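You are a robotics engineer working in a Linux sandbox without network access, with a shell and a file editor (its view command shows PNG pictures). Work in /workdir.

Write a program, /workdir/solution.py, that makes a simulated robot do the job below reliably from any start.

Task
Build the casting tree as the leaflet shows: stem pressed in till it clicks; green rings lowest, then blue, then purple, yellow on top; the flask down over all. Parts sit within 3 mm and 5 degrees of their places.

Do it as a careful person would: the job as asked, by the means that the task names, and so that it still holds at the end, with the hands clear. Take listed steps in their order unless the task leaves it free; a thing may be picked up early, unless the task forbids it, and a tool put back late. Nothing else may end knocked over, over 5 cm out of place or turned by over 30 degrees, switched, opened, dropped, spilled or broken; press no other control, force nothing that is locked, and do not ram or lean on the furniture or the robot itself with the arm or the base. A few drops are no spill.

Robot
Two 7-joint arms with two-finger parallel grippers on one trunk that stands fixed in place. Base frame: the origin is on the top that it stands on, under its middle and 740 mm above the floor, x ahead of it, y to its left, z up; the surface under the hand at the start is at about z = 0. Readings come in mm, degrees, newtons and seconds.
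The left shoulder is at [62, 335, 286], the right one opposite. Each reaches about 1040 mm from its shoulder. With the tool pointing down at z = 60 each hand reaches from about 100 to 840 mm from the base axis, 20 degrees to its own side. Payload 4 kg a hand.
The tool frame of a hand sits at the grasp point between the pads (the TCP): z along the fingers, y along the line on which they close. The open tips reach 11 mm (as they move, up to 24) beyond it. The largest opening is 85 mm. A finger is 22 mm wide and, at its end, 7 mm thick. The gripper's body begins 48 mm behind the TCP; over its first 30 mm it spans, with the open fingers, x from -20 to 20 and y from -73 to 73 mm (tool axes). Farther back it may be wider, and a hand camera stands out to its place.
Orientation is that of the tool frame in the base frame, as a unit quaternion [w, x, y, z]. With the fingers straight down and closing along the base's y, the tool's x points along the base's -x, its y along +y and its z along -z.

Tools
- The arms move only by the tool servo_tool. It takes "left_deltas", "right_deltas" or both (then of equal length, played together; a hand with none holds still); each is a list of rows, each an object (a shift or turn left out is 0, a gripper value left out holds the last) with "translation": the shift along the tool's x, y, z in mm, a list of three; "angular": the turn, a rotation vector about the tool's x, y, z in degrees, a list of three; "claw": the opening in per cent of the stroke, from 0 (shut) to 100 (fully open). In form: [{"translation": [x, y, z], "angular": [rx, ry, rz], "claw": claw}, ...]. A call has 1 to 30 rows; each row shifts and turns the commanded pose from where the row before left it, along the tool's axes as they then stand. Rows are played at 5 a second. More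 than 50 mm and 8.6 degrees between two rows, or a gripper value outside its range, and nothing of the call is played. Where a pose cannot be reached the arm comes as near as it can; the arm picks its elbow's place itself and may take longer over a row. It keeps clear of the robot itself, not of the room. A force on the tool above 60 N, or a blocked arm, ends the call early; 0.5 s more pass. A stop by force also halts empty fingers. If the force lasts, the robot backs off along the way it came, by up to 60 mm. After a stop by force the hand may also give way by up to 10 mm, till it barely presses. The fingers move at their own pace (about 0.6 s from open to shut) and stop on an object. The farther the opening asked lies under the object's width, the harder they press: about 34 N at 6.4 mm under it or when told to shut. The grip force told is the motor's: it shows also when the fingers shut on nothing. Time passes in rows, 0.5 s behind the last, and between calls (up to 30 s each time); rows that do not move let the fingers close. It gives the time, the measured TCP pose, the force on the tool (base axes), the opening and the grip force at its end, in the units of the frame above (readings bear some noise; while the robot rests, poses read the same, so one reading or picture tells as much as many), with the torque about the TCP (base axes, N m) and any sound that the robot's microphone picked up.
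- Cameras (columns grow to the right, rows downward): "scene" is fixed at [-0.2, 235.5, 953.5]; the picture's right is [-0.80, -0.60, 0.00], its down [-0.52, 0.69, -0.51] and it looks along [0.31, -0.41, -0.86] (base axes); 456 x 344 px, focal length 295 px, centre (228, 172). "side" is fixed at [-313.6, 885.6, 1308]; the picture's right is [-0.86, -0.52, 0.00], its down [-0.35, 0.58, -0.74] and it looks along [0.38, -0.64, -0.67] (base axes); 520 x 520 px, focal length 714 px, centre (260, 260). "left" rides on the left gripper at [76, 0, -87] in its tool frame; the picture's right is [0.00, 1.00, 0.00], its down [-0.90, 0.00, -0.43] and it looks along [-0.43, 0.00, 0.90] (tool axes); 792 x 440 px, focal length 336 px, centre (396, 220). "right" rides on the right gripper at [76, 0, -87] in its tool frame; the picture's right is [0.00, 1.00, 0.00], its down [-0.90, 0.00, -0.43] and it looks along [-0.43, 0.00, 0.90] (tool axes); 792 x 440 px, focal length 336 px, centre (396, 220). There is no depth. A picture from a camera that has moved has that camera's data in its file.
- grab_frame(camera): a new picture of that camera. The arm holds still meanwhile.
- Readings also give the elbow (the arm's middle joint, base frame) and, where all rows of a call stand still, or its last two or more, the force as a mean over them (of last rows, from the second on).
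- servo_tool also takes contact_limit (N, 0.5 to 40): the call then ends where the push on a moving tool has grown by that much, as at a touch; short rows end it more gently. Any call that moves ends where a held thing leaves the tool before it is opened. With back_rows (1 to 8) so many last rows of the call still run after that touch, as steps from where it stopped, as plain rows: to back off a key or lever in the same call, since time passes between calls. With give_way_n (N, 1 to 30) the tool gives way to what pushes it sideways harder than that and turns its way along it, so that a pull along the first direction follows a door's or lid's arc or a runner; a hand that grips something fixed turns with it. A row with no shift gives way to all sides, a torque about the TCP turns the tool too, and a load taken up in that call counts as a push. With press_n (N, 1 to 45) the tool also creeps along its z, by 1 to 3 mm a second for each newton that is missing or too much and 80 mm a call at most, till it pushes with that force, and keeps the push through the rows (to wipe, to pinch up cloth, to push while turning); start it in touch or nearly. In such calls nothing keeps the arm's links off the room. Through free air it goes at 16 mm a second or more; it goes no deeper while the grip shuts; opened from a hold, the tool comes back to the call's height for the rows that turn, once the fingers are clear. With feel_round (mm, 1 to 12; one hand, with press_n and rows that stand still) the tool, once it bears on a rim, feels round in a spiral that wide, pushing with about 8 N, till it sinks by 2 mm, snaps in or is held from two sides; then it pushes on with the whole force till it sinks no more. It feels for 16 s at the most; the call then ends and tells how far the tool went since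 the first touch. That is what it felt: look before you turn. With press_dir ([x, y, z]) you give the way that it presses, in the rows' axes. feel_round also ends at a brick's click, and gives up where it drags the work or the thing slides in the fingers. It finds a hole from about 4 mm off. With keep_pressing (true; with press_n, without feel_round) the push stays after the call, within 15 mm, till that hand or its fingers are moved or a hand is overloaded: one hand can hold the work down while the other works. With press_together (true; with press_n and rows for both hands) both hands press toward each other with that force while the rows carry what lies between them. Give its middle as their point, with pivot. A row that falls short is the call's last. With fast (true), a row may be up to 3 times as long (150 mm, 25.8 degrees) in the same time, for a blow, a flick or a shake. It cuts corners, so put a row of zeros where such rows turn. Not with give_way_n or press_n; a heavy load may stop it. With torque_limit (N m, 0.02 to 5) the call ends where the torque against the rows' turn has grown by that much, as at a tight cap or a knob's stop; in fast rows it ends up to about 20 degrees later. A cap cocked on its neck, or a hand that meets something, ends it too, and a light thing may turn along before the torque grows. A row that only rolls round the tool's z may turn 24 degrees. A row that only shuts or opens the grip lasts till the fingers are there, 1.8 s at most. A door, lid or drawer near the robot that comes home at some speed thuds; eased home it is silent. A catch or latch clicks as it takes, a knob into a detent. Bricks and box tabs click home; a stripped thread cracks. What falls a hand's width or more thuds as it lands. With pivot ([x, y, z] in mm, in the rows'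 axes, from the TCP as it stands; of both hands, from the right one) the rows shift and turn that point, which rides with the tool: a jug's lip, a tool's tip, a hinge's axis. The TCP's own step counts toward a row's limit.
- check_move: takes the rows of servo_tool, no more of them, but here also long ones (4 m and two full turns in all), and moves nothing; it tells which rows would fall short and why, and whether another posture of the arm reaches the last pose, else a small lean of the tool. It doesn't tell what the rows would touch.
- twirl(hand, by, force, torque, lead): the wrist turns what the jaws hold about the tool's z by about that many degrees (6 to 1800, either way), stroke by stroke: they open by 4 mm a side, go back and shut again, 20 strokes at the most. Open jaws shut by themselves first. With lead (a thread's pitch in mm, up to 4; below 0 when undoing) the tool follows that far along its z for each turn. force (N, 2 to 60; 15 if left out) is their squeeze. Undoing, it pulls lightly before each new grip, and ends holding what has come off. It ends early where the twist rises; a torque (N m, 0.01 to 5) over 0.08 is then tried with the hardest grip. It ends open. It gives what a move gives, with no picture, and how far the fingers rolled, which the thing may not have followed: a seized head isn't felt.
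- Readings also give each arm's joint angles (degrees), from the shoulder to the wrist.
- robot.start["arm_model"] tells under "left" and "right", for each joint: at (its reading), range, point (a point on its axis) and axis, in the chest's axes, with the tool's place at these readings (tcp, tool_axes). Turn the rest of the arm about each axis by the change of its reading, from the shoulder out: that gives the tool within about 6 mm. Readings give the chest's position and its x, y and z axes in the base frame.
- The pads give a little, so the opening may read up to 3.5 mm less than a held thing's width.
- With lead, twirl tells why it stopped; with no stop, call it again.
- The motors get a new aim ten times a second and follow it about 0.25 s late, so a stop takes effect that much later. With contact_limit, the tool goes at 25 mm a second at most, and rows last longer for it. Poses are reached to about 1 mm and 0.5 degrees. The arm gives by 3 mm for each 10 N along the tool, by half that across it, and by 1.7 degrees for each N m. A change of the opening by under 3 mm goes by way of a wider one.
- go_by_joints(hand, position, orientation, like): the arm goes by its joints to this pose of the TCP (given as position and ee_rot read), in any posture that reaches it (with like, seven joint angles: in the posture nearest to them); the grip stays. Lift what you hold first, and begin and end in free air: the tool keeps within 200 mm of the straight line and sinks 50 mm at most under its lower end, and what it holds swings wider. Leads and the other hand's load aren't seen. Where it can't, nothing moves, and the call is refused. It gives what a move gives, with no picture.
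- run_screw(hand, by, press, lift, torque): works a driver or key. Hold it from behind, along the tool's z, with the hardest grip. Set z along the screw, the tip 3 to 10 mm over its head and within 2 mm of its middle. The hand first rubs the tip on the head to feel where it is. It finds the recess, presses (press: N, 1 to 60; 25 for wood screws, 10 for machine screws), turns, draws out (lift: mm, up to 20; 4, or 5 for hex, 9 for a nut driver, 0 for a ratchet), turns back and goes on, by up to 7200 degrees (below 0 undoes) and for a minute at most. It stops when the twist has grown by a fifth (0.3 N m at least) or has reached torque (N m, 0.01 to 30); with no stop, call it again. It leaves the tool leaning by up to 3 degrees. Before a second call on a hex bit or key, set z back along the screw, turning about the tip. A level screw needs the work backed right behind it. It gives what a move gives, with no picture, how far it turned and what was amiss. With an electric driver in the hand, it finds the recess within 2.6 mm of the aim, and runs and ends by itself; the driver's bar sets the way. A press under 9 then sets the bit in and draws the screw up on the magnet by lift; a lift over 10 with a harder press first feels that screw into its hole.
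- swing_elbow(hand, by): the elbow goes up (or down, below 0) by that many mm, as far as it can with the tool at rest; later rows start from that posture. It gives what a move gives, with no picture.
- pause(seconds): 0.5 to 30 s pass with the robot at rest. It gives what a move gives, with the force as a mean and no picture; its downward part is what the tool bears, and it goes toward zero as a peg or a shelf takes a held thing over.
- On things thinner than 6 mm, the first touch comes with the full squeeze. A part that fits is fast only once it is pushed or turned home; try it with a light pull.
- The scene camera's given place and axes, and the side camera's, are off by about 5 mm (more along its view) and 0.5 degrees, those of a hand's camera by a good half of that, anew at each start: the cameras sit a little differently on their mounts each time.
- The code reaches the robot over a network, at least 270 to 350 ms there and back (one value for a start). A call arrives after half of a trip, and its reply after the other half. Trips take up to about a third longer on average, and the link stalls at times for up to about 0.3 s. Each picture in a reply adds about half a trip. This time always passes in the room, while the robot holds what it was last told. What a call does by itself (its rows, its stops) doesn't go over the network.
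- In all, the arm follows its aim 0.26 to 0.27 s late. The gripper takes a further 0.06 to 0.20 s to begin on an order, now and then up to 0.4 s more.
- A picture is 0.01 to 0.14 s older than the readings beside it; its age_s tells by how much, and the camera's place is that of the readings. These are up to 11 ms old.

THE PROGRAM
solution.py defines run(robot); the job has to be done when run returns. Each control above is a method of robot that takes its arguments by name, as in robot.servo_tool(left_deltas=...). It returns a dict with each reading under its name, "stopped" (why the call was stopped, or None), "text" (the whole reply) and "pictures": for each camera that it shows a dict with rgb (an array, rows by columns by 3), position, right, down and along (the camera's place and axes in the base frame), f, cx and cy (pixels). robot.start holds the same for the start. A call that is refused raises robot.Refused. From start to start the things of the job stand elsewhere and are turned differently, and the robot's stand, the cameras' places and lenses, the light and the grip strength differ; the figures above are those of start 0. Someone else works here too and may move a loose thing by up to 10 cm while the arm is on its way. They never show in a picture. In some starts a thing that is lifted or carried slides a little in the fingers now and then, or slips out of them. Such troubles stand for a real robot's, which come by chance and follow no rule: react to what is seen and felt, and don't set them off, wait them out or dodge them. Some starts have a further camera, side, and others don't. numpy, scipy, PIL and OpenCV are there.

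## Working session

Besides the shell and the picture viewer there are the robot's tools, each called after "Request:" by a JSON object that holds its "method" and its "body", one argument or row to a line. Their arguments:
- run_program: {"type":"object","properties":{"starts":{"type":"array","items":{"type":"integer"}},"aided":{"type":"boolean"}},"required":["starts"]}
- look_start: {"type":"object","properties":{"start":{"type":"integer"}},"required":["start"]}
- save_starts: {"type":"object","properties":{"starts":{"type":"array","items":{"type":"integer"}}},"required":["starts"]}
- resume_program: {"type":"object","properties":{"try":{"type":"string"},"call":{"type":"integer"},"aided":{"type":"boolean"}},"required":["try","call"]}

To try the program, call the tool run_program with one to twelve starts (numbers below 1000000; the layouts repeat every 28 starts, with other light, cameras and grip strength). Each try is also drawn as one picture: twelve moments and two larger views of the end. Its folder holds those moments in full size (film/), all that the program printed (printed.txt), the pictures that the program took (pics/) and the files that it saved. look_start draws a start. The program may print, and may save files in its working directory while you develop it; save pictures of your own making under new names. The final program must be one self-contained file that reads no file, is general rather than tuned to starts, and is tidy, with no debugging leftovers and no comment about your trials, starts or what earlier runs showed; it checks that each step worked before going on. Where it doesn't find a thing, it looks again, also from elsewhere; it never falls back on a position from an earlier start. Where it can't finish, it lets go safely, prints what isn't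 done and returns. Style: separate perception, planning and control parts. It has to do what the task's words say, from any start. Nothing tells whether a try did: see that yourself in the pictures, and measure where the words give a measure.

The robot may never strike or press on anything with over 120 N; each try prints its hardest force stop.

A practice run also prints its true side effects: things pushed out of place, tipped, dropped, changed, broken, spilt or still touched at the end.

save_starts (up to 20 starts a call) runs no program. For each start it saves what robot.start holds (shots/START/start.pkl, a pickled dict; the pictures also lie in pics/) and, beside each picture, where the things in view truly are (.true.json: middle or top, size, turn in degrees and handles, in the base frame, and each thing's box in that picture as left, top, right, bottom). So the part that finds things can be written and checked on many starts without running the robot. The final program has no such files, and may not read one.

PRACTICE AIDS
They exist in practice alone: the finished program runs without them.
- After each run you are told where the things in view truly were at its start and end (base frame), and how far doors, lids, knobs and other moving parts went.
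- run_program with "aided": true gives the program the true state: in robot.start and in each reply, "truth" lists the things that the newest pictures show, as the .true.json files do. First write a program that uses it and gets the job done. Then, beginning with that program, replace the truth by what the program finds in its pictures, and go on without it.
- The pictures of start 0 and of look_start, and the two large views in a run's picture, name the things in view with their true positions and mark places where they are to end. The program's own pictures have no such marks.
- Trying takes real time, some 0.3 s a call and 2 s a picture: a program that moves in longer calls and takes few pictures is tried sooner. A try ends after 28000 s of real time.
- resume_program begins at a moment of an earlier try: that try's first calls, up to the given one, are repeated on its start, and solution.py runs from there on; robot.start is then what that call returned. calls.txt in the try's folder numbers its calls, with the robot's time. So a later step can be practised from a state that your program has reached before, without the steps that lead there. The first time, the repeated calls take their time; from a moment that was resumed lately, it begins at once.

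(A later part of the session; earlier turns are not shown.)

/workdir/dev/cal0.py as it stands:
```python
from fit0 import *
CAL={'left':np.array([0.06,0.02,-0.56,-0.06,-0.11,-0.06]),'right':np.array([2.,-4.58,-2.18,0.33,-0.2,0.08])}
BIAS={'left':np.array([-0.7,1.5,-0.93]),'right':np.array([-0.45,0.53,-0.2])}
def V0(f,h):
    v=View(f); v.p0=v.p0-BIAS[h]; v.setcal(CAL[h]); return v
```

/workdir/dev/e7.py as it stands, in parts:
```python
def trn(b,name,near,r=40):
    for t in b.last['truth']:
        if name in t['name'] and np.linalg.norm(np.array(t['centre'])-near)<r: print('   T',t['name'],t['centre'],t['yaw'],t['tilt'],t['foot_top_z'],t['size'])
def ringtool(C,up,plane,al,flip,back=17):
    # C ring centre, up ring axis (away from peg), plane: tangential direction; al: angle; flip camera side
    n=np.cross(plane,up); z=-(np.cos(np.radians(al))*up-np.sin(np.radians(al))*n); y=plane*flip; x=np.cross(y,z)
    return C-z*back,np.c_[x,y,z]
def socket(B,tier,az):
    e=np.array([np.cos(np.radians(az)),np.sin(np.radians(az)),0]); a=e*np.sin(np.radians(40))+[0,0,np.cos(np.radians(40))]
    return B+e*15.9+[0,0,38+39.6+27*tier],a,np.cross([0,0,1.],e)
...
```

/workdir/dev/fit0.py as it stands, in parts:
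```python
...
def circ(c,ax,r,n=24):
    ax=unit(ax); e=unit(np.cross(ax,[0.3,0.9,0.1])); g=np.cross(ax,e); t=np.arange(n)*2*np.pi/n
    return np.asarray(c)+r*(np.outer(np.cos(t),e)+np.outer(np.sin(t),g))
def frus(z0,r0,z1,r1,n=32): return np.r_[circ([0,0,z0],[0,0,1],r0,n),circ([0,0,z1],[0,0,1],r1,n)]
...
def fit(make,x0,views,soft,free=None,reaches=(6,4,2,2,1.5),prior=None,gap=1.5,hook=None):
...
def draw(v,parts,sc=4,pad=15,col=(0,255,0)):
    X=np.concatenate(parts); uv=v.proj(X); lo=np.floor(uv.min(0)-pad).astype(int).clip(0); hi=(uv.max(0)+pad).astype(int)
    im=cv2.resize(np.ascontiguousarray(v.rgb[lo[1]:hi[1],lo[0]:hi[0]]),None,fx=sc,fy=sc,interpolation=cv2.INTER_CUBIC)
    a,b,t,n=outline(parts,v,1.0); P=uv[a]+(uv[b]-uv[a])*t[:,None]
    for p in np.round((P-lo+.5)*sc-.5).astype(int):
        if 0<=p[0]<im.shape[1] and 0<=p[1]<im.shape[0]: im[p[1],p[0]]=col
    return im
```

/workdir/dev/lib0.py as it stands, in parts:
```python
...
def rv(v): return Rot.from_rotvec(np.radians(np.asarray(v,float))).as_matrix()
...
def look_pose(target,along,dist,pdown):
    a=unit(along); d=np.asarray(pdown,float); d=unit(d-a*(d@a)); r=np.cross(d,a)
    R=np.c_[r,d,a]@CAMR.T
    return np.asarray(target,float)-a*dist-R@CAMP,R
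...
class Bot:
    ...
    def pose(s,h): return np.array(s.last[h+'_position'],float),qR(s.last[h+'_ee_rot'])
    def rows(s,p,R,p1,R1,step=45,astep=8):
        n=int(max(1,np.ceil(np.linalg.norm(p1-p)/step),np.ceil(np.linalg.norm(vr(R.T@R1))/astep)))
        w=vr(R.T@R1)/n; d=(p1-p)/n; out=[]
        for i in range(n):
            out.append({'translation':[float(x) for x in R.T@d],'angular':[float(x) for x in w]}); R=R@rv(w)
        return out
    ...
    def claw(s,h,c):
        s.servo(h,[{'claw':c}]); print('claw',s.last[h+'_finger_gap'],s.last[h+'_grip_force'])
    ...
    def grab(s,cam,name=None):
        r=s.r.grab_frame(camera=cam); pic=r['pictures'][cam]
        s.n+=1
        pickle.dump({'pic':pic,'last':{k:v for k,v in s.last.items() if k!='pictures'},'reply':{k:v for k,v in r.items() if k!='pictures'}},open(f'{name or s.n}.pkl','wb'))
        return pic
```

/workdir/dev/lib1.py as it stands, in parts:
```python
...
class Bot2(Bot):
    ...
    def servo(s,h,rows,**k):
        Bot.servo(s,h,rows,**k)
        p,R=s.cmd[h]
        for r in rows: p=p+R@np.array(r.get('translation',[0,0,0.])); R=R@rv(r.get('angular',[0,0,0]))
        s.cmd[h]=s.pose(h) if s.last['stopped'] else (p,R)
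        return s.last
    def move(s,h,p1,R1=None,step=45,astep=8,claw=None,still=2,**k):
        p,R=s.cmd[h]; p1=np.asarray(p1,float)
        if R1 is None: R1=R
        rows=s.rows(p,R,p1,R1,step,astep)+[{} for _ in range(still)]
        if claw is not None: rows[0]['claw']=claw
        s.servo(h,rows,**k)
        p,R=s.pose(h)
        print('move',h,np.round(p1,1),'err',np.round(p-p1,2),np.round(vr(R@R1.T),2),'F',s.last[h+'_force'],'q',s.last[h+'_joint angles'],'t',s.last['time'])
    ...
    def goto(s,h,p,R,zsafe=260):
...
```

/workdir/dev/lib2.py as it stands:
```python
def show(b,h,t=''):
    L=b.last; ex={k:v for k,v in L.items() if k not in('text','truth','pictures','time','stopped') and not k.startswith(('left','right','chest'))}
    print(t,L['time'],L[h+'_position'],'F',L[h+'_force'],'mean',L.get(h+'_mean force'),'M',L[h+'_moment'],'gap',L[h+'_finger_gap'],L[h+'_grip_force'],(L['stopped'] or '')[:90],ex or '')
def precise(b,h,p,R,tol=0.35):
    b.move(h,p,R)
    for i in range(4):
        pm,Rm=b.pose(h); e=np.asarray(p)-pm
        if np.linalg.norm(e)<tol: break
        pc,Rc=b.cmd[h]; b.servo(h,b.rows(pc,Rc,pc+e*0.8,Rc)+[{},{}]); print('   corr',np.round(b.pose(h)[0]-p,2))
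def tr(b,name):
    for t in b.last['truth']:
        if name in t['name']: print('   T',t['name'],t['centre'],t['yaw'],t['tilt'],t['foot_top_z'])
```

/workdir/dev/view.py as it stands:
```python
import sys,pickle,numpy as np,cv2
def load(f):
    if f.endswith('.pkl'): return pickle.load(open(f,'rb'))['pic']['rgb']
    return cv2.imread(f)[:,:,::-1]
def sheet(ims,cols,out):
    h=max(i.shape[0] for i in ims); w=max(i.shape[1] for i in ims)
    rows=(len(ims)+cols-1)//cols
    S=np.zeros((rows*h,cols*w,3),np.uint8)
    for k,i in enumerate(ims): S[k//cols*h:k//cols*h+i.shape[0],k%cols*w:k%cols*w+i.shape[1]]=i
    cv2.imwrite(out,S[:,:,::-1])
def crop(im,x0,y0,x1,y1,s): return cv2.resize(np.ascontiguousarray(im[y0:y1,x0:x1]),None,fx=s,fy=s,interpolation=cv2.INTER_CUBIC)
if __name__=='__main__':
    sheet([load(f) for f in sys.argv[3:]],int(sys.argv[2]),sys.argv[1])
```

View /workdir/v/a.png

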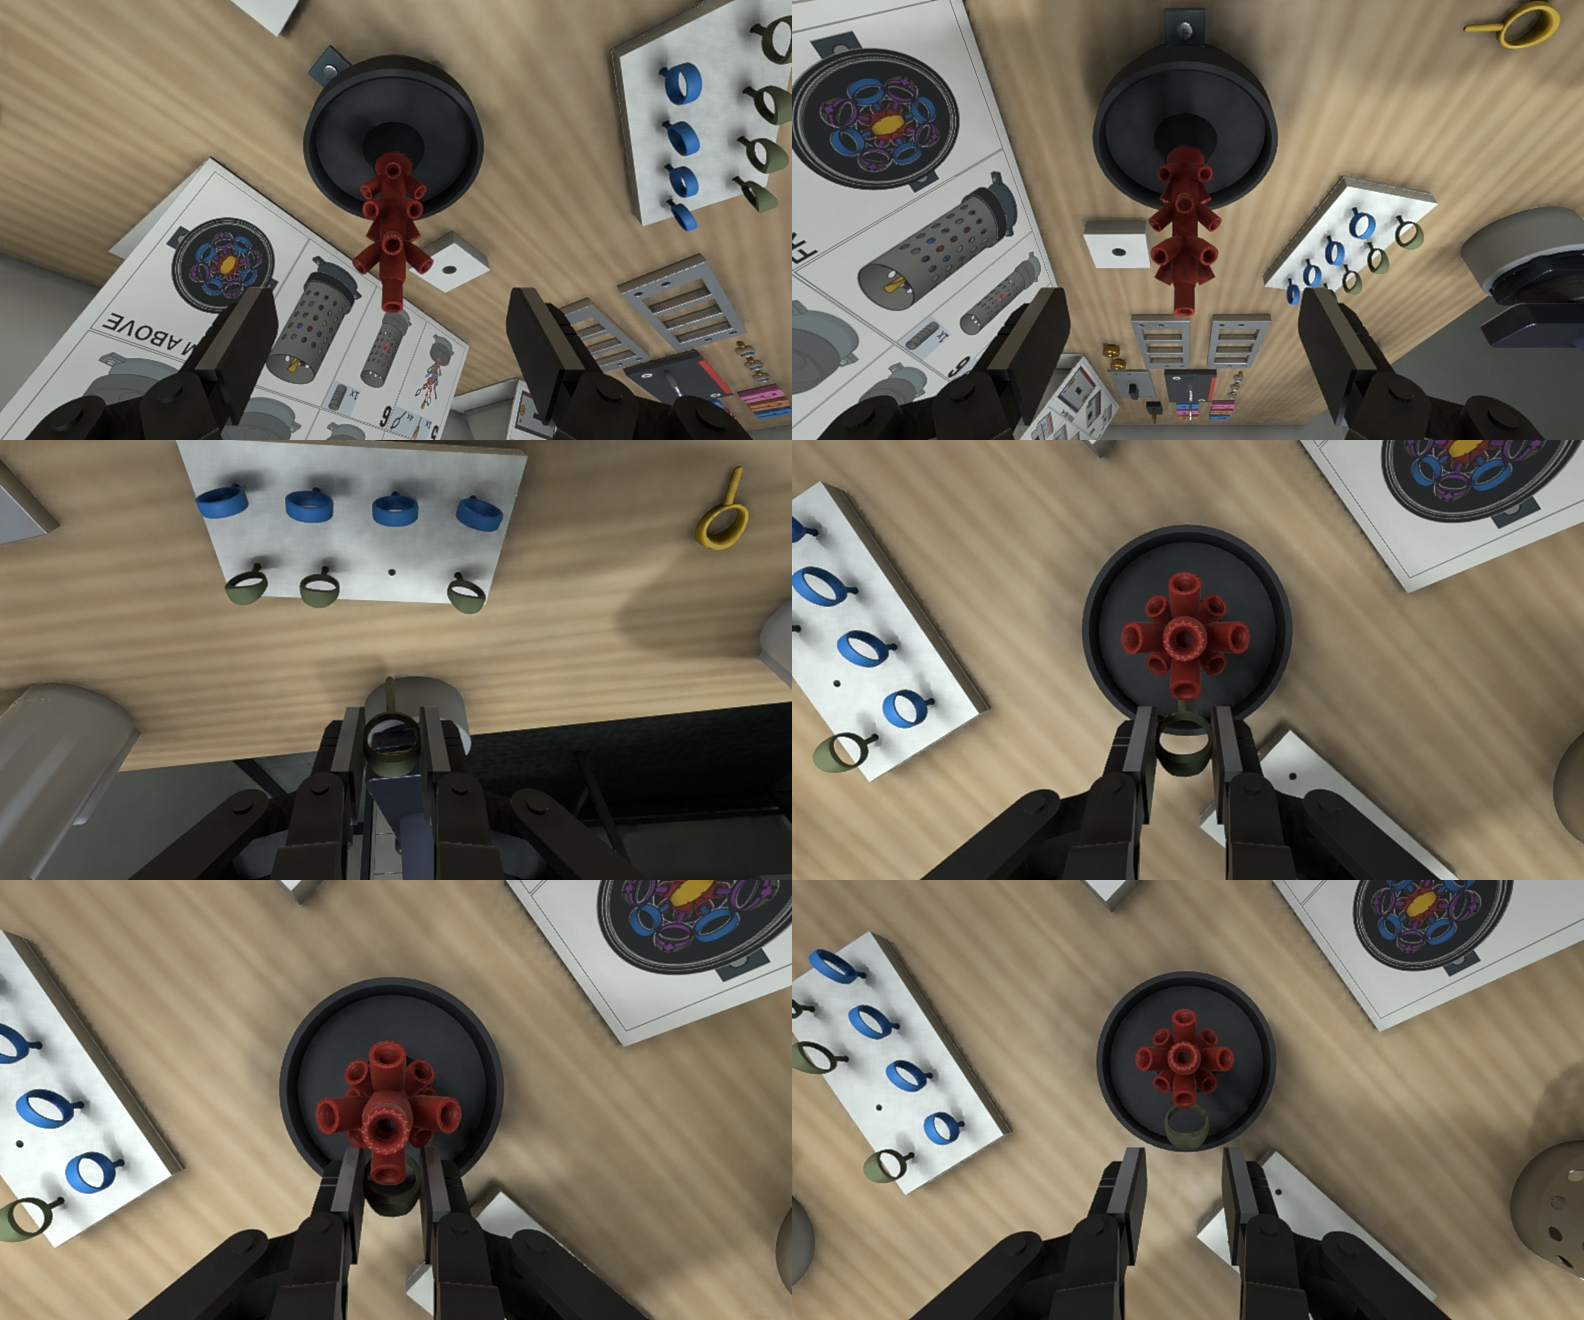

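```bash
cd /workdir/dev; cat > fstem2.py <<'EOF'
from cal0 import *
from view import sheet
D='../runs/010_start0/'
V=[V0(D+n+'.pkl','right') for n in 't0 t1 t2 t3'.split()]
names='x y z yaw top rtop ztap rtap ztap2 rcore zsk2 zsk1 rsk rs ang0 ang1 ang2 z0 z1 z2 m0 m1 m2 tx ty'.split()
x0=[348.8,-150,38,45,116,4.54,103,5,98,6.46,24,15,11.6,4.54,42,42,42,39.6,66.6,93.6,15.9,15.9,15.9,0,0]
def stem(x):
    g=dict(zip(names,x)); P=[frus(g['ztap'],g['rtop'],g['top'],g['rtop']),frus(g['ztap2'],g['rcore'],g['ztap'],g['rtap']),frus(g['zsk2'],g['rcore'],g['ztap2'],g['rcore']),frus(g['zsk1'],g['rsk'],g['zsk2'],g['rcore'])]
    for t in range(3):
        for k in range(4):
            az=np.radians(90*k+45*(t%2)); e=np.array([np.cos(az),np.sin(az),0]); an=np.radians(g[f'ang{t}']); a=e*np.sin(an)+[0,0,np.cos(an)]; m=e*g[f'm{t}']+[0,0,g[f'z{t}']]
            P.append(np.r_[circ(m,a,g['rs']),circ(m-a*17,a,g['rs'])])
    R=rv([g['tx'],g['ty'],0])@rv([0,0,g['yaw']]); return [p@R.T+x[:3] for p in P]
def soft(v):
    r,g,b=cv2.split(v.im); return np.clip(((r-g)/(r+g+14)-0.16)/0.2,0,1)
n=len(x0); x0=x0+[0]*(3*len(V)); base=[v.p.copy() for v in V]
def hook(x,k,v): v.p=base[k]+x[n+3*k:n+3*k+3]
x,r,obs=fit(stem,x0,V,soft,free=[0,1,3],reaches=(4,3),hook=hook)
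x,r,obs=fit(stem,x,V,soft,free=[i for i in range(len(x)) if i!=2],reaches=(3,2,1.5,1.5),hook=hook,prior=lambda z:z[n:]*2)
print(dict(zip(names,np.round(x[:n],2).tolist())),np.median(abs(r.fun)),len(r.fun)); print(x[n:].reshape(-1,3))
sheet([draw(V[i],stem(x),5)[::-1,::-1] for i in range(4)],4,'../v/a.png')
EOF
python fstem2.py
```

```text
{'x': 348.87, 'y': -150.02, 'z': 38.0, 'yaw': 45.18, 'top': 115.76, 'rtop': 4.54, 'ztap': 103.4, 'rtap': 4.87, 'ztap2': 97.55, 'rcore': 6.46, 'zsk2': 27.29, 'zsk1': 16.13, 'rsk': 11.81, 'rs': 4.48, 'ang0': 41.3, 'ang1': 40.88, 'ang2': 40.87, 'z0': 40.59, 'z1': 67.26, 'z2': 94.23, 'm0': 16.23, 'm1': 15.86, 'm2': 15.86, 'tx': 0.04, 'ty': 0.09} 0.13236342784064872 1512
[[-0.02 -0.1  -0.01]
 [ 0.06 -0.02  0.  ]
 [ 0.04  0.03 -0.11]
 [-0.1   0.07  0.15]]
```

View /workdir/v/a.png

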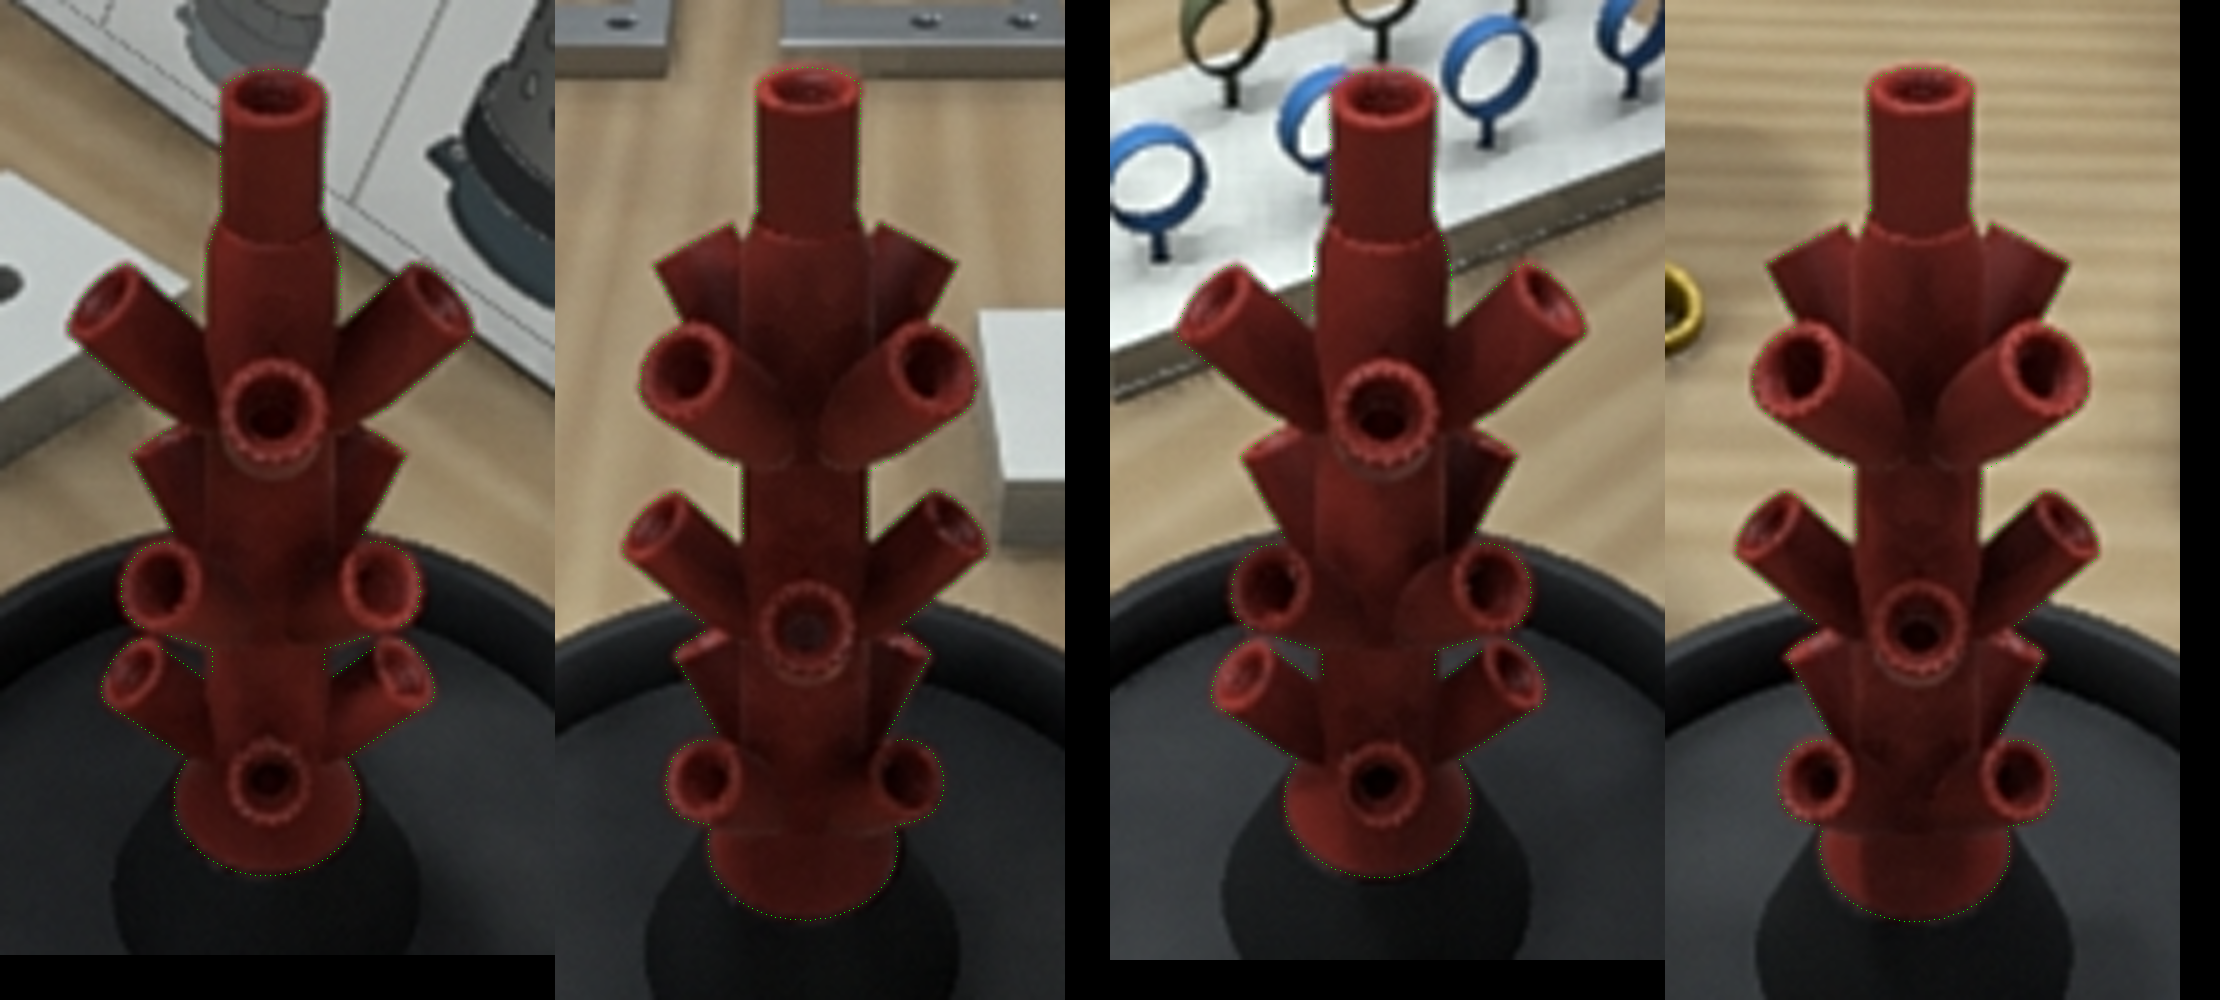

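View /workdir/runs/010_start0/film.png

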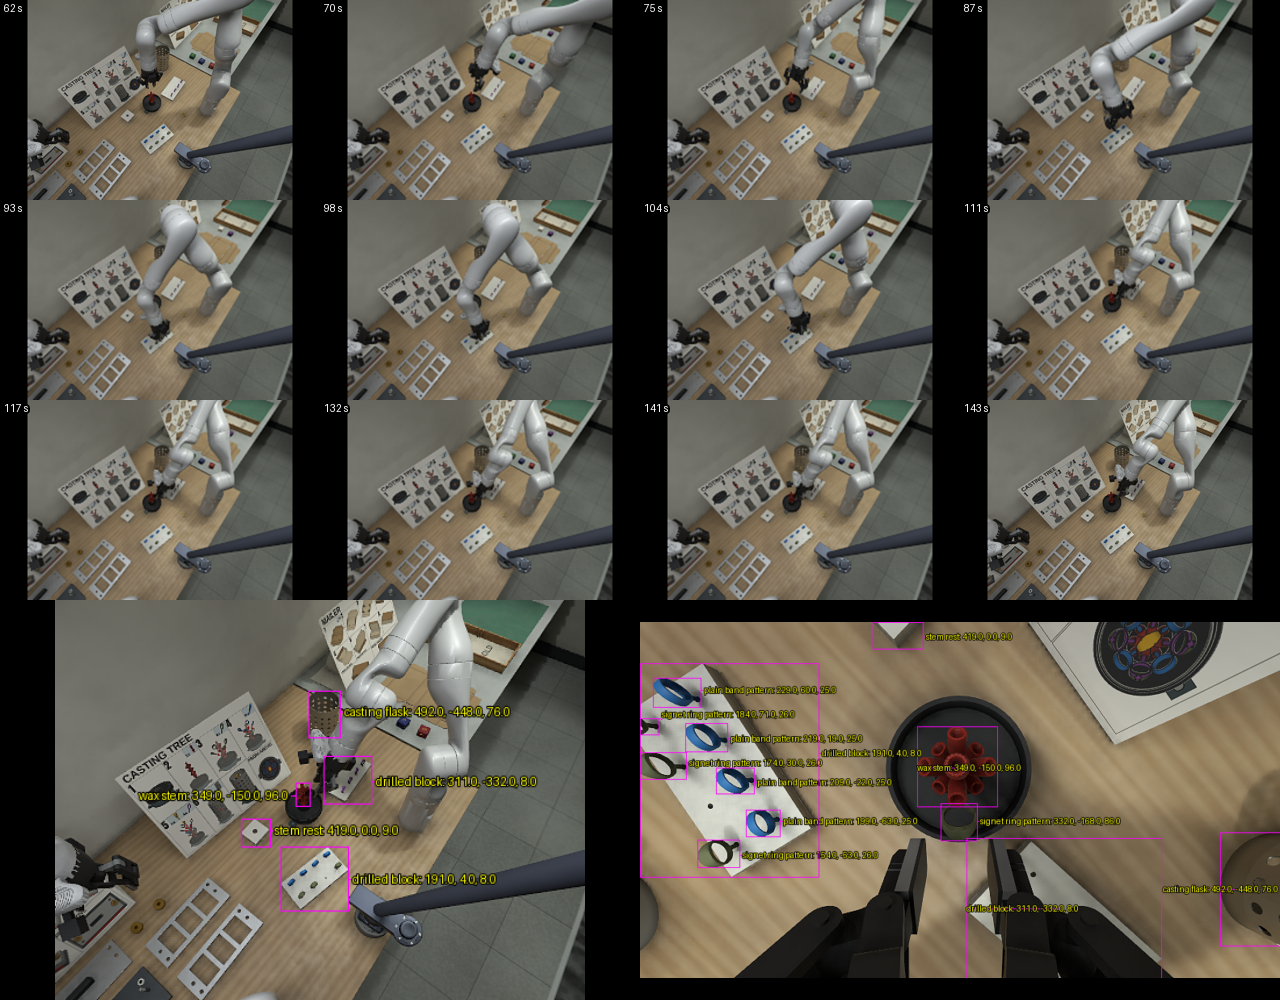

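```bash
cd /workdir/dev; sed -i "s/m2 tx ty'/m2 tx ty rs2'/; s/15.9,15.9,15.9,0,0\]/15.9,15.9,15.9,0,0,4.6]/; s/circ(m-a\*17,a,g\['rs'\])/circ(m-a*17,a,g['rs2'])/" fstem2.py; sed -i "s#^V=.*#V=[V0(D+n+'.pkl','right') for n in 't0 t1 t2 t3'.split()]#" fstem2.py; python fstem2.py; python - <<'EOF'
from view import *
a=load('../runs/004_start0/leaf0.pkl') if __import__('os').path.exists('../runs/004_start0/leaf0.pkl') else None
import glob; print(glob.glob('../runs/004_start0/*.pkl'))
EOF
```

```text
{'x': 348.87, 'y': -150.02, 'z': 38.0, 'yaw': 45.19, 'top': 115.77, 'rtop': 4.54, 'ztap': 103.24, 'rtap': 4.92, 'ztap2': 97.47, 'rcore': 6.44, 'zsk2': 23.98, 'zsk1': 16.13, 'rsk': 11.81, 'rs': 4.55, 'ang0': 40.33, 'ang1': 40.02, 'ang2': 40.46, 'z0': 40.59, 'z1': 67.25, 'z2': 94.23, 'm0': 16.13, 'm1': 15.78, 'm2': 15.82, 'tx': 0.04, 'ty': 0.09, 'rs2': 4.29} 0.13042294285967182 1506
[[-0.02 -0.1   0.01]
 [ 0.06 -0.01 -0.02]
 [ 0.05  0.03 -0.1 ]
 [-0.12  0.06  0.13]]
['../runs/004_start0/stem1.pkl', '../runs/004_start0/leaf2.pkl', '../runs/004_start0/base.pkl', '../runs/004_start0/leaf1.pkl', '../runs/004_start0/claw.pkl', '../runs/004_start0/stem3.pkl', '../runs/004_start0/stem4.pkl', '../runs/004_start0/stem0.pkl', '../runs/004_start0/leaf0.pkl', '../runs/004_start0/stem2.pkl', '../runs/004_start0/rack.pkl', '../runs/004_start0/crest.pkl']
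```

```bash
cd /workdir; tail -12 runs/010_start0/calls.txt; cd dev; python - <<'EOF'
from view import *
ims=[load(f'../runs/004_start0/leaf{i}.pkl') for i in range(3)]
sheet([cv2.resize(i[::-1,::-1].copy(),None,fx=1.5,fy=1.5,interpolation=cv2.INTER_CUBIC) for i in ims],1,'../v/a.png')
EOF
```

```text
83 127.5 s servo_tool
84 129.0 s servo_tool
85 130.4 s servo_tool
86 131.9 s servo_tool
87 133.4 s servo_tool
88 135.0 s servo_tool
89 136.4 s servo_tool
90 137.9 s servo_tool
91 138.3 s grab_frame
92 140.7 s servo_tool
93 142.4 s servo_tool
94 142.8 s grab_frame
```

View /workdir/v/a.png

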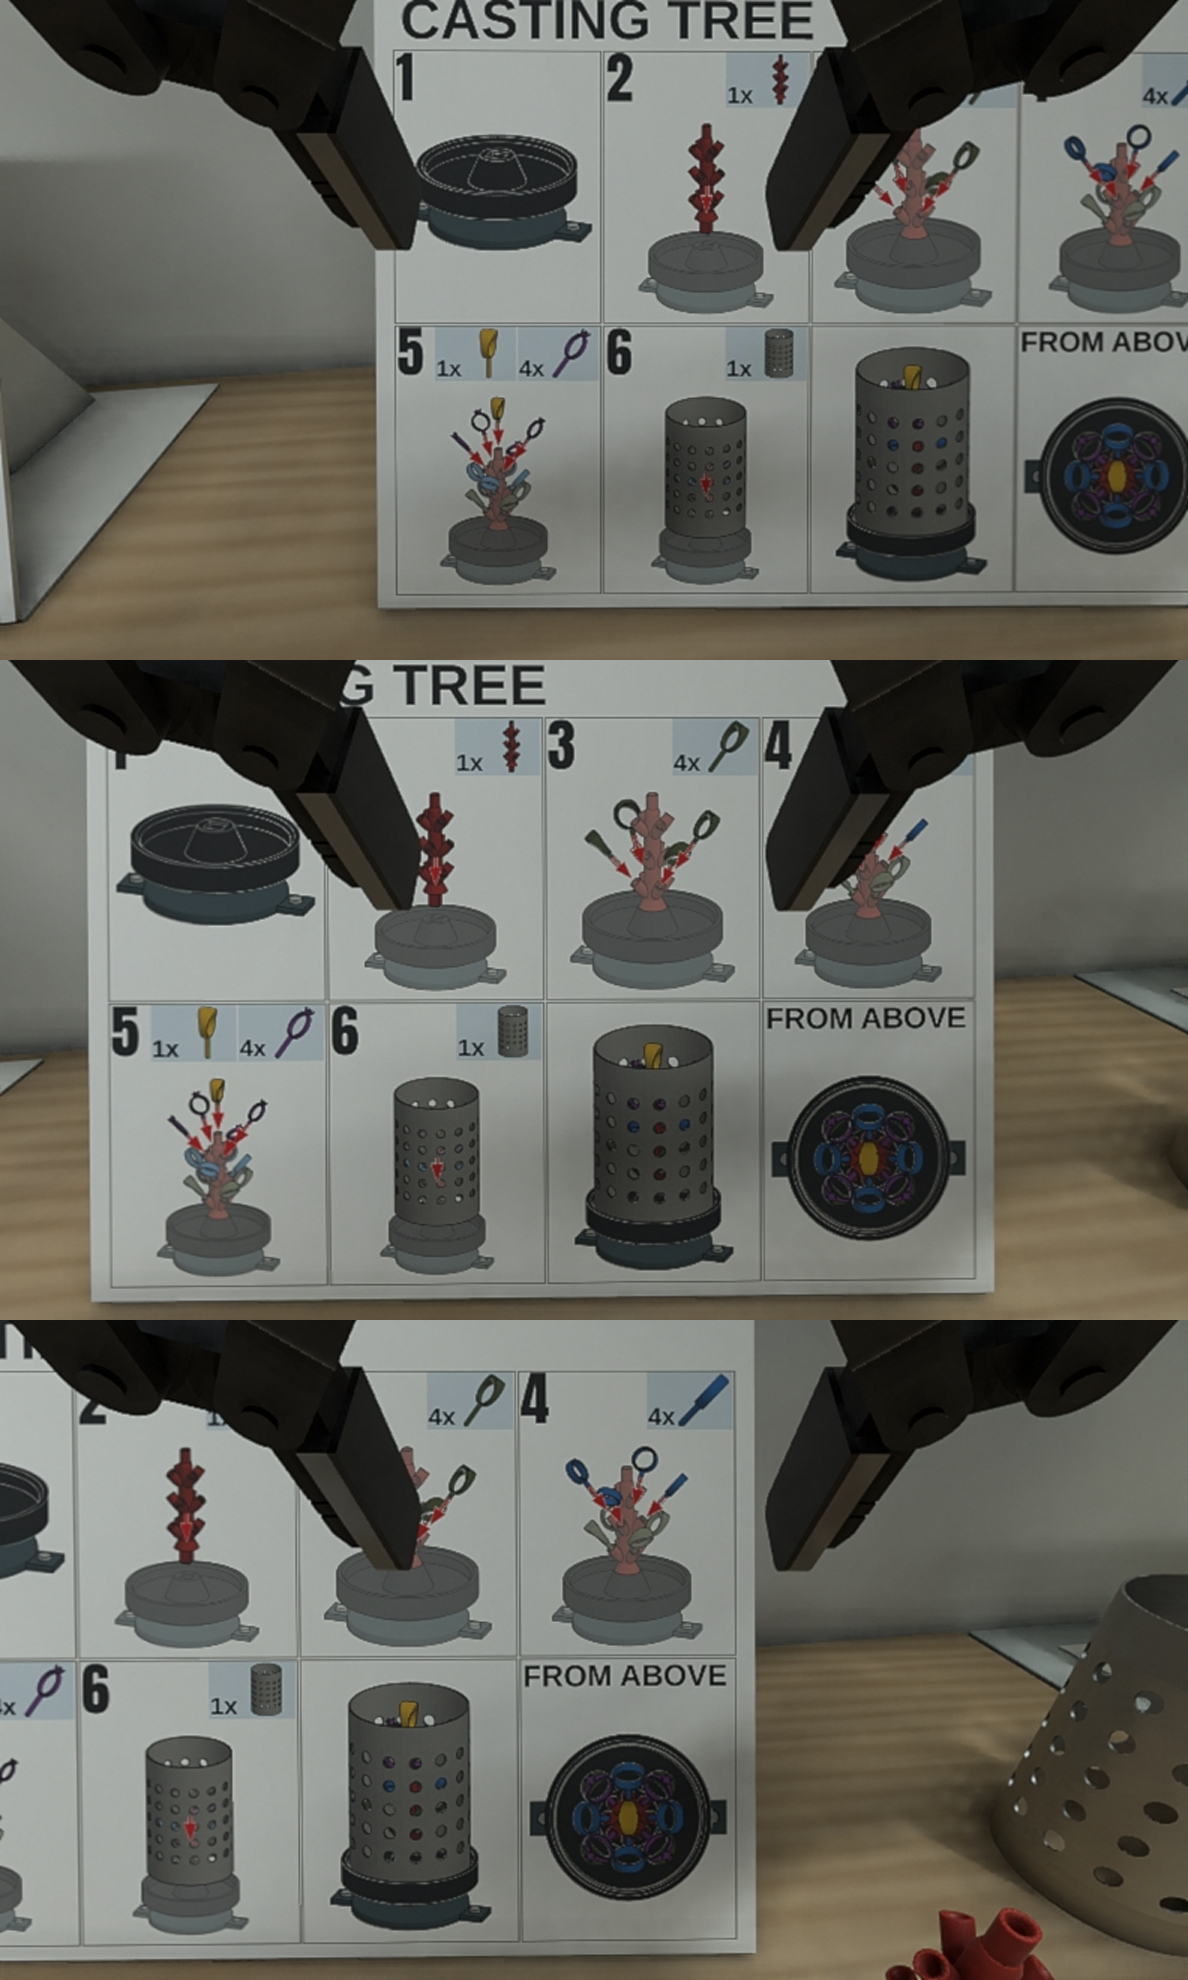

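```bash
cd /workdir; python - <<'EOF'
s=open('dev/e7.py').read().split('def run')[0]
open('dev/lib3.py','w').write(s)
EOF
cat > dev/e8.py <<'EOF'
def run(robot):
    b=Bot2(robot); np.set_printoptions(suppress=True); h='right'
    B=np.array([348.8,-149.95,0]); Z=np.array([0,0,1.])
    M,a,t=socket(B,0,-135); n=np.cross(t,a)
    p,R=ringtool(M+a*36,a,t,20,1)
    b.cmd[h]=(p-a*20,R)
    def step(d,tag):
        b.servo(h,b.rows(*b.cmd[h],b.cmd[h][0]+d,b.cmd[h][1])+[{},{}]); e=b.pose(h)[0]-p; F=np.array(b.last[h+'_mean force'])
        print(tag,'along',round(e@a+5,1),'lat',np.round([e@t,e@n],2),'F',np.round([F@a,F@t,F@n],1),b.last.get('heard'),b.last[h+'_finger_gap'],b.last['stopped'])
    step(t*1.5,'t'); step(t*1,'t')
    for k in range(6): step(-a*1.5,'push')
    b.grab(h,'in'); trn(b,'signet',M+a*20)
    for k in range(5): step(a*3,'pull')
    b.grab(h,'in2'); trn(b,'signet',M+a*20)
    for k in range(4): step(-a*2,'push')
    b.claw(h,36); show(b,h,'open')
    b.move(h,b.cmd[h][0]-R[:,2]*90,R); b.grab(h,'out'); trn(b,'signet',M+a*20); b.claw(h,100)
    for i,(yaw,tilt,d) in enumerate([(135,50,150),(135,65,150),(100,60,150)]):
        Rz=rv([0,0,yaw]); al=Rz@np.array([np.sin(np.radians(tilt)),0,-np.cos(np.radians(tilt))])
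        p,R=look_pose(B+[0,0,120],al,d+30,Rz@[1,0,0])
        if i==0: b.goto(h,p,R,240)
        else: b.move(h,p,R)
        b.grab(h,f't{i}'); trn(b,'signet',M+a*20)
EOF
cat dev/lib0.py dev/lib1.py dev/lib2.py dev/lib3.py dev/e8.py > solution.py
```

```text
(no output)
```

Request:
{"method": "resume_program", "body": {
  "try": "010_start0",
  "call": 90,
  "aided": true
}}

```text
start 0: the program ran to its end; ended at 184 s after 31 calls; force stops 0; side effects: none; picture: runs/011_start0/film.png
truly, at the start (base frame, mm): signet ring pattern middle [184.0, 71.0, 26.0], turned -97.0 degrees; signet ring pattern middle [174.0, 30.0, 26.0], turned -109.0 degrees; signet ring pattern middle [164.0, -11.0, 26.0], turned -101.0 degrees; signet ring pattern middle [154.0, -52.0, 26.0], turned -113.0 degrees; plain band pattern middle [229.0, 60.0, 25.0], turned -97.0 degrees; plain band pattern middle [219.0, 19.0, 25.0], turned -109.0 degrees; plain band pattern middle [209.0, -22.0, 25.0], turned -101.0 degrees; plain band pattern middle [199.0, -63.0, 25.0], turned -113.0 degrees; claw ring pattern middle [285.0, -270.0, 26.0], turned -80.0 degrees; claw ring pattern middle [287.0, -312.0, 26.0], turned -92.0 degrees; crest ring pattern middle [161.0, -209.0, 4.0], turned -85.0 degrees; casting flask middle [492.0, -448.0, 76.0], turned 159.0 degrees; wax stem middle [412.0, -265.0, 58.0], turned -146.0 degrees; green case middle [359.0, -655.0, 13.0], turned -87.0 degrees; casting tree leaflet middle [593.0, -40.0, 133.0], turned -98.0 degrees; blue case middle [279.0, -650.0, 13.0], turned -94.0 degrees
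truly, at the end (base frame, mm): signet ring pattern middle [184.0, 72.0, 26.0], turned -97.0 degrees; signet ring pattern middle [174.0, 31.0, 26.0], turned -109.0 degrees; signet ring pattern middle [332.0, -168.0, 86.0], turned -44.0 degrees; signet ring pattern middle [153.0, -52.0, 26.0], turned -113.0 degrees; plain band pattern middle [229.0, 61.0, 25.0], turned -97.0 degrees; plain band pattern middle [219.0, 20.0, 25.0], turned -109.0 degrees; plain band pattern middle [209.0, -21.0, 25.0], turned -101.0 degrees; plain band pattern middle [199.0, -62.0, 25.0], turned -113.0 degrees; claw ring pattern middle [285.0, -270.0, 26.0], turned -80.0 degrees; claw ring pattern middle [287.0, -312.0, 26.0], turned -92.0 degrees; crest ring pattern middle [161.0, -209.0, 4.0], turned -85.0 degrees; casting flask middle [492.0, -448.0, 76.0], turned 159.0 degrees; wax stem middle [349.0, -150.0, 96.0], turned -90.0 degrees; drilled block middle [311.0, -332.0, 8.0], turned -87.0 degrees; stem rest middle [419.0, 0.0, 9.0], turned -90.0 degrees; casting tree leaflet middle [593.0, -40.0, 133.0], turned -98.0 degrees
ng -11.5 lat [1.31 1.63] F [21.  -0.7 -1.7] None 22.8 None
push along -12.7 lat [1.31 2.14] F [24.   0.1 -1.7] None 22.8 None
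push along -14.2 lat [1.17 2.27] F [24.5  0.5 -1.8] None 22.3 None
push along -15.4 lat [0.88 1.96] F [24.4  0.7 -1.1] None 22.3 None
   T signet ring pattern [332.0, -168.0, 85.0] -43.0 47 [66.0, 105.0] [23.0, 11.0, 44.0]
pull along -15.4 lat [1.03 1.96] F [18.7 -1.3 -0.8] None 22.3 None
pull along -15.2 lat [1.1  1.95] F [ 6.8 -0.9  1.3] None 22.3 None
pull along -14.6 lat [1.52 1.26] F [-1.  -1.7  2.9] None 22.3 None
pull along -11.9 lat [1.87 0.75] F [-1.1 -2.2  2. ] None 22.3 None
pull along -8.5 lat [2.09 0.76] F [-1.  -2.7  1. ] None 22.3 None
   T signet ring pattern [330.0, -171.0, 91.0] -43.0 44 [71.0, 111.0] [23.0, 11.0, 44.0]
push along -10.0 lat [1.94 0.88] F [ 0.6 -1.8  0.9] None 22.3 None
push along -11.6 lat [1.8  0.89] F [ 1.5 -2.7  0.2] None 22.3 None
push along -14.3 lat [1.66 0.59] F [ 0.9 -2.1  0.2] None 22.3 None
push along -14.8 lat [1.66 0.63] F [ 3.6 -3.2 -0.4] None 22.3 None
claw 29.9 0.2
open 164.6 [326.9, -174.2, 105.6] F [0.0, -0.3, -0.5] mean [-0.22, 0.05, 0.03] M [-0.03, 0.0, 0.02] gap 29.9 0.2  
move right [ 307.1 -195.2  188.9] err [ 0.22 -1.7   1.33] [-0.01  0.17  0.03] F [0.1, -0.5, 0.4] q [-54.1, 41.2, -111.7, 139.1, 58.0, 51.2, -47.5] t 166.5
   T signet ring pattern [332.0, -168.0, 86.0] -44.0 46 [66.0, 105.0] [23.0, 11.0, 44.0]
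claw 85.0 0.1
move right [ 307.1 -195.2  240. ] err [-1.18 -1.3   0.6 ] [-0.01  0.17  0.03] F [-0.2, -0.2, 0.1] q [-58.7, 42.1, -122.5, 132.4, 48.8, 60.8, -41.3] t 170.1
joints right [ 371.8 -173.   240. ] err [-0.34 -0.11  0.1 ] [ 0.21 -0.06  0.18] q [8.1, 19.2, -1.2, 101.9, -20.2, 74.8, -46.0] t 176.5 None
   like [  8.   19.3  -1.4 101.7 -20.   74.8 -46.5]
move right [ 371.8 -173.   188.2] err [-0.84  0.39 -1.2 ] [ 0.21 -0.06  0.18] F [-0.4, 0.0, -0.1] q [8.0, 23.5, -1.5, 106.8, -21.2, 66.0, -42.8] t 178.2
   T signet ring pattern [332.0, -168.0, 86.0] -44.0 46 [66.0, 105.0] [23.0, 11.0, 44.0]
move right [ 383.5 -184.7  177.4] err [-0.04  0.19 -0.85] [ 0.27 -0.24  0.14] F [0.6, 0.6, -0.5] q [-1.2, 34.3, -2.6, 99.9, -26.8, 76.8, -32.5] t 180.5
   T signet ring pattern [332.0, -168.0, 86.0] -44.0 46 [66.0, 105.0] [23.0, 11.0, 44.0]
move right [ 356.4 -193.2  181.5] err [ 0.57 -0.09 -0.41] [-0.    0.02  0.03] F [0.3, -0.2, -0.2] q [-4.2, 18.9, 2.9, 123.2, -41.3, 57.3, -44.1] t 183.3
   T signet ring pattern [332.0, -168.0, 86.0] -44.0 46 [66.0, 105.0] [23.0, 11.0, 44.0]
```

```bash
cd /workdir; head -20 runs/011_start0/printed.txt; cd dev; python - <<'EOF'
from view import *
ims=[load(f'../runs/011_start0/t{i}.pkl') for i in range(3)]
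sheet([crop(i,300,60,500,330,4)[::-1,::-1] for i in ims],3,'../v/a.png')
EOF
```

```text
t along -10.9 lat [ 1.1  -0.03] F [13.1  1.2 -2.9] None 22.8 None
t along -10.9 lat [1.45 0.26] F [12.6  0.  -2.6] None 22.8 None
push along -11.2 lat [1.45 0.69] F [16.9 -0.2 -3. ] None 22.8 None
push along -11.3 lat [1.31 1.33] F [19.  -0.6 -2.1] None 22.8 None
push along -11.5 lat [1.31 1.63] F [21.  -0.7 -1.7] None 22.8 None
push along -12.7 lat [1.31 2.14] F [24.   0.1 -1.7] None 22.8 None
push along -14.2 lat [1.17 2.27] F [24.5  0.5 -1.8] None 22.3 None
push along -15.4 lat [0.88 1.96] F [24.4  0.7 -1.1] None 22.3 None
   T signet ring pattern [332.0, -168.0, 85.0] -43.0 47 [66.0, 105.0] [23.0, 11.0, 44.0]
pull along -15.4 lat [1.03 1.96] F [18.7 -1.3 -0.8] None 22.3 None
pull along -15.2 lat [1.1  1.95] F [ 6.8 -0.9  1.3] None 22.3 None
pull along -14.6 lat [1.52 1.26] F [-1.  -1.7  2.9] None 22.3 None
pull along -11.9 lat [1.87 0.75] F [-1.1 -2.2  2. ] None 22.3 None
pull along -8.5 lat [2.09 0.76] F [-1.  -2.7  1. ] None 22.3 None
   T signet ring pattern [330.0, -171.0, 91.0] -43.0 44 [71.0, 111.0] [23.0, 11.0, 44.0]
push along -10.0 lat [1.94 0.88] F [ 0.6 -1.8  0.9] None 22.3 None
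push along -11.6 lat [1.8  0.89] F [ 1.5 -2.7  0.2] None 22.3 None
push along -14.3 lat [1.66 0.59] F [ 0.9 -2.1  0.2] None 22.3 None
push along -14.8 lat [1.66 0.63] F [ 3.6 -3.2 -0.4] None 22.3 None
claw 29.9 0.2
```

View /workdir/v/a.png

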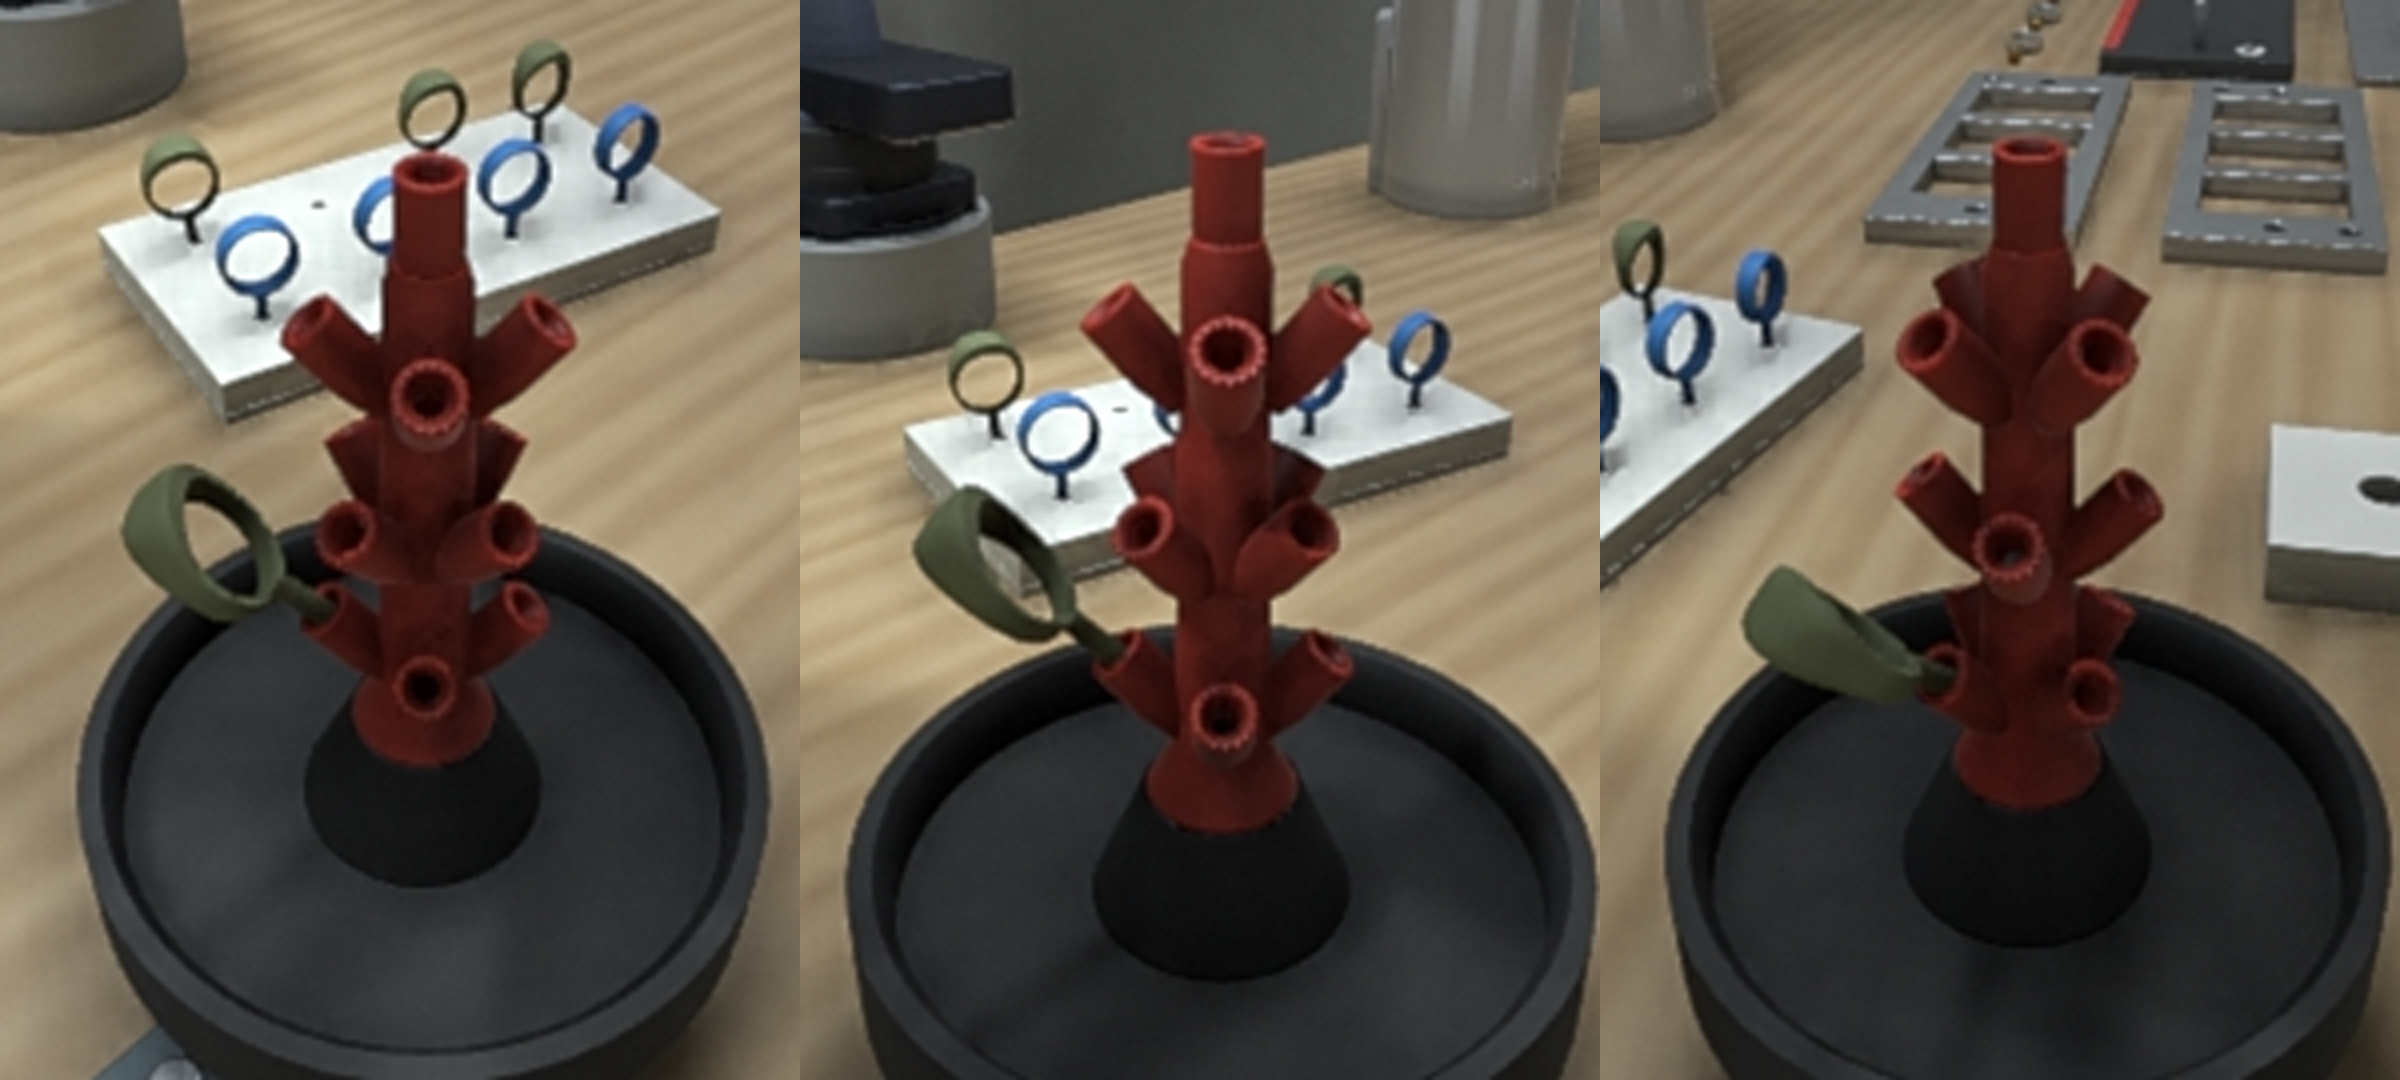

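```bash
cd /workdir/dev; python - <<'EOF'
from view import *
ims=[load(f'../shots/{s}/pics/000_scene.png') for s in range(28)]
sheet(ims[:20],5,'../v/a.png')
ims=[cv2.resize(load(f'../shots/{s}/pics/000_left.png'),None,fx=.5,fy=.5,interpolation=cv2.INTER_AREA) for s in range(28)]
sheet(ims,5,'../v/b.png')
EOF
```

```text
(no output)
```

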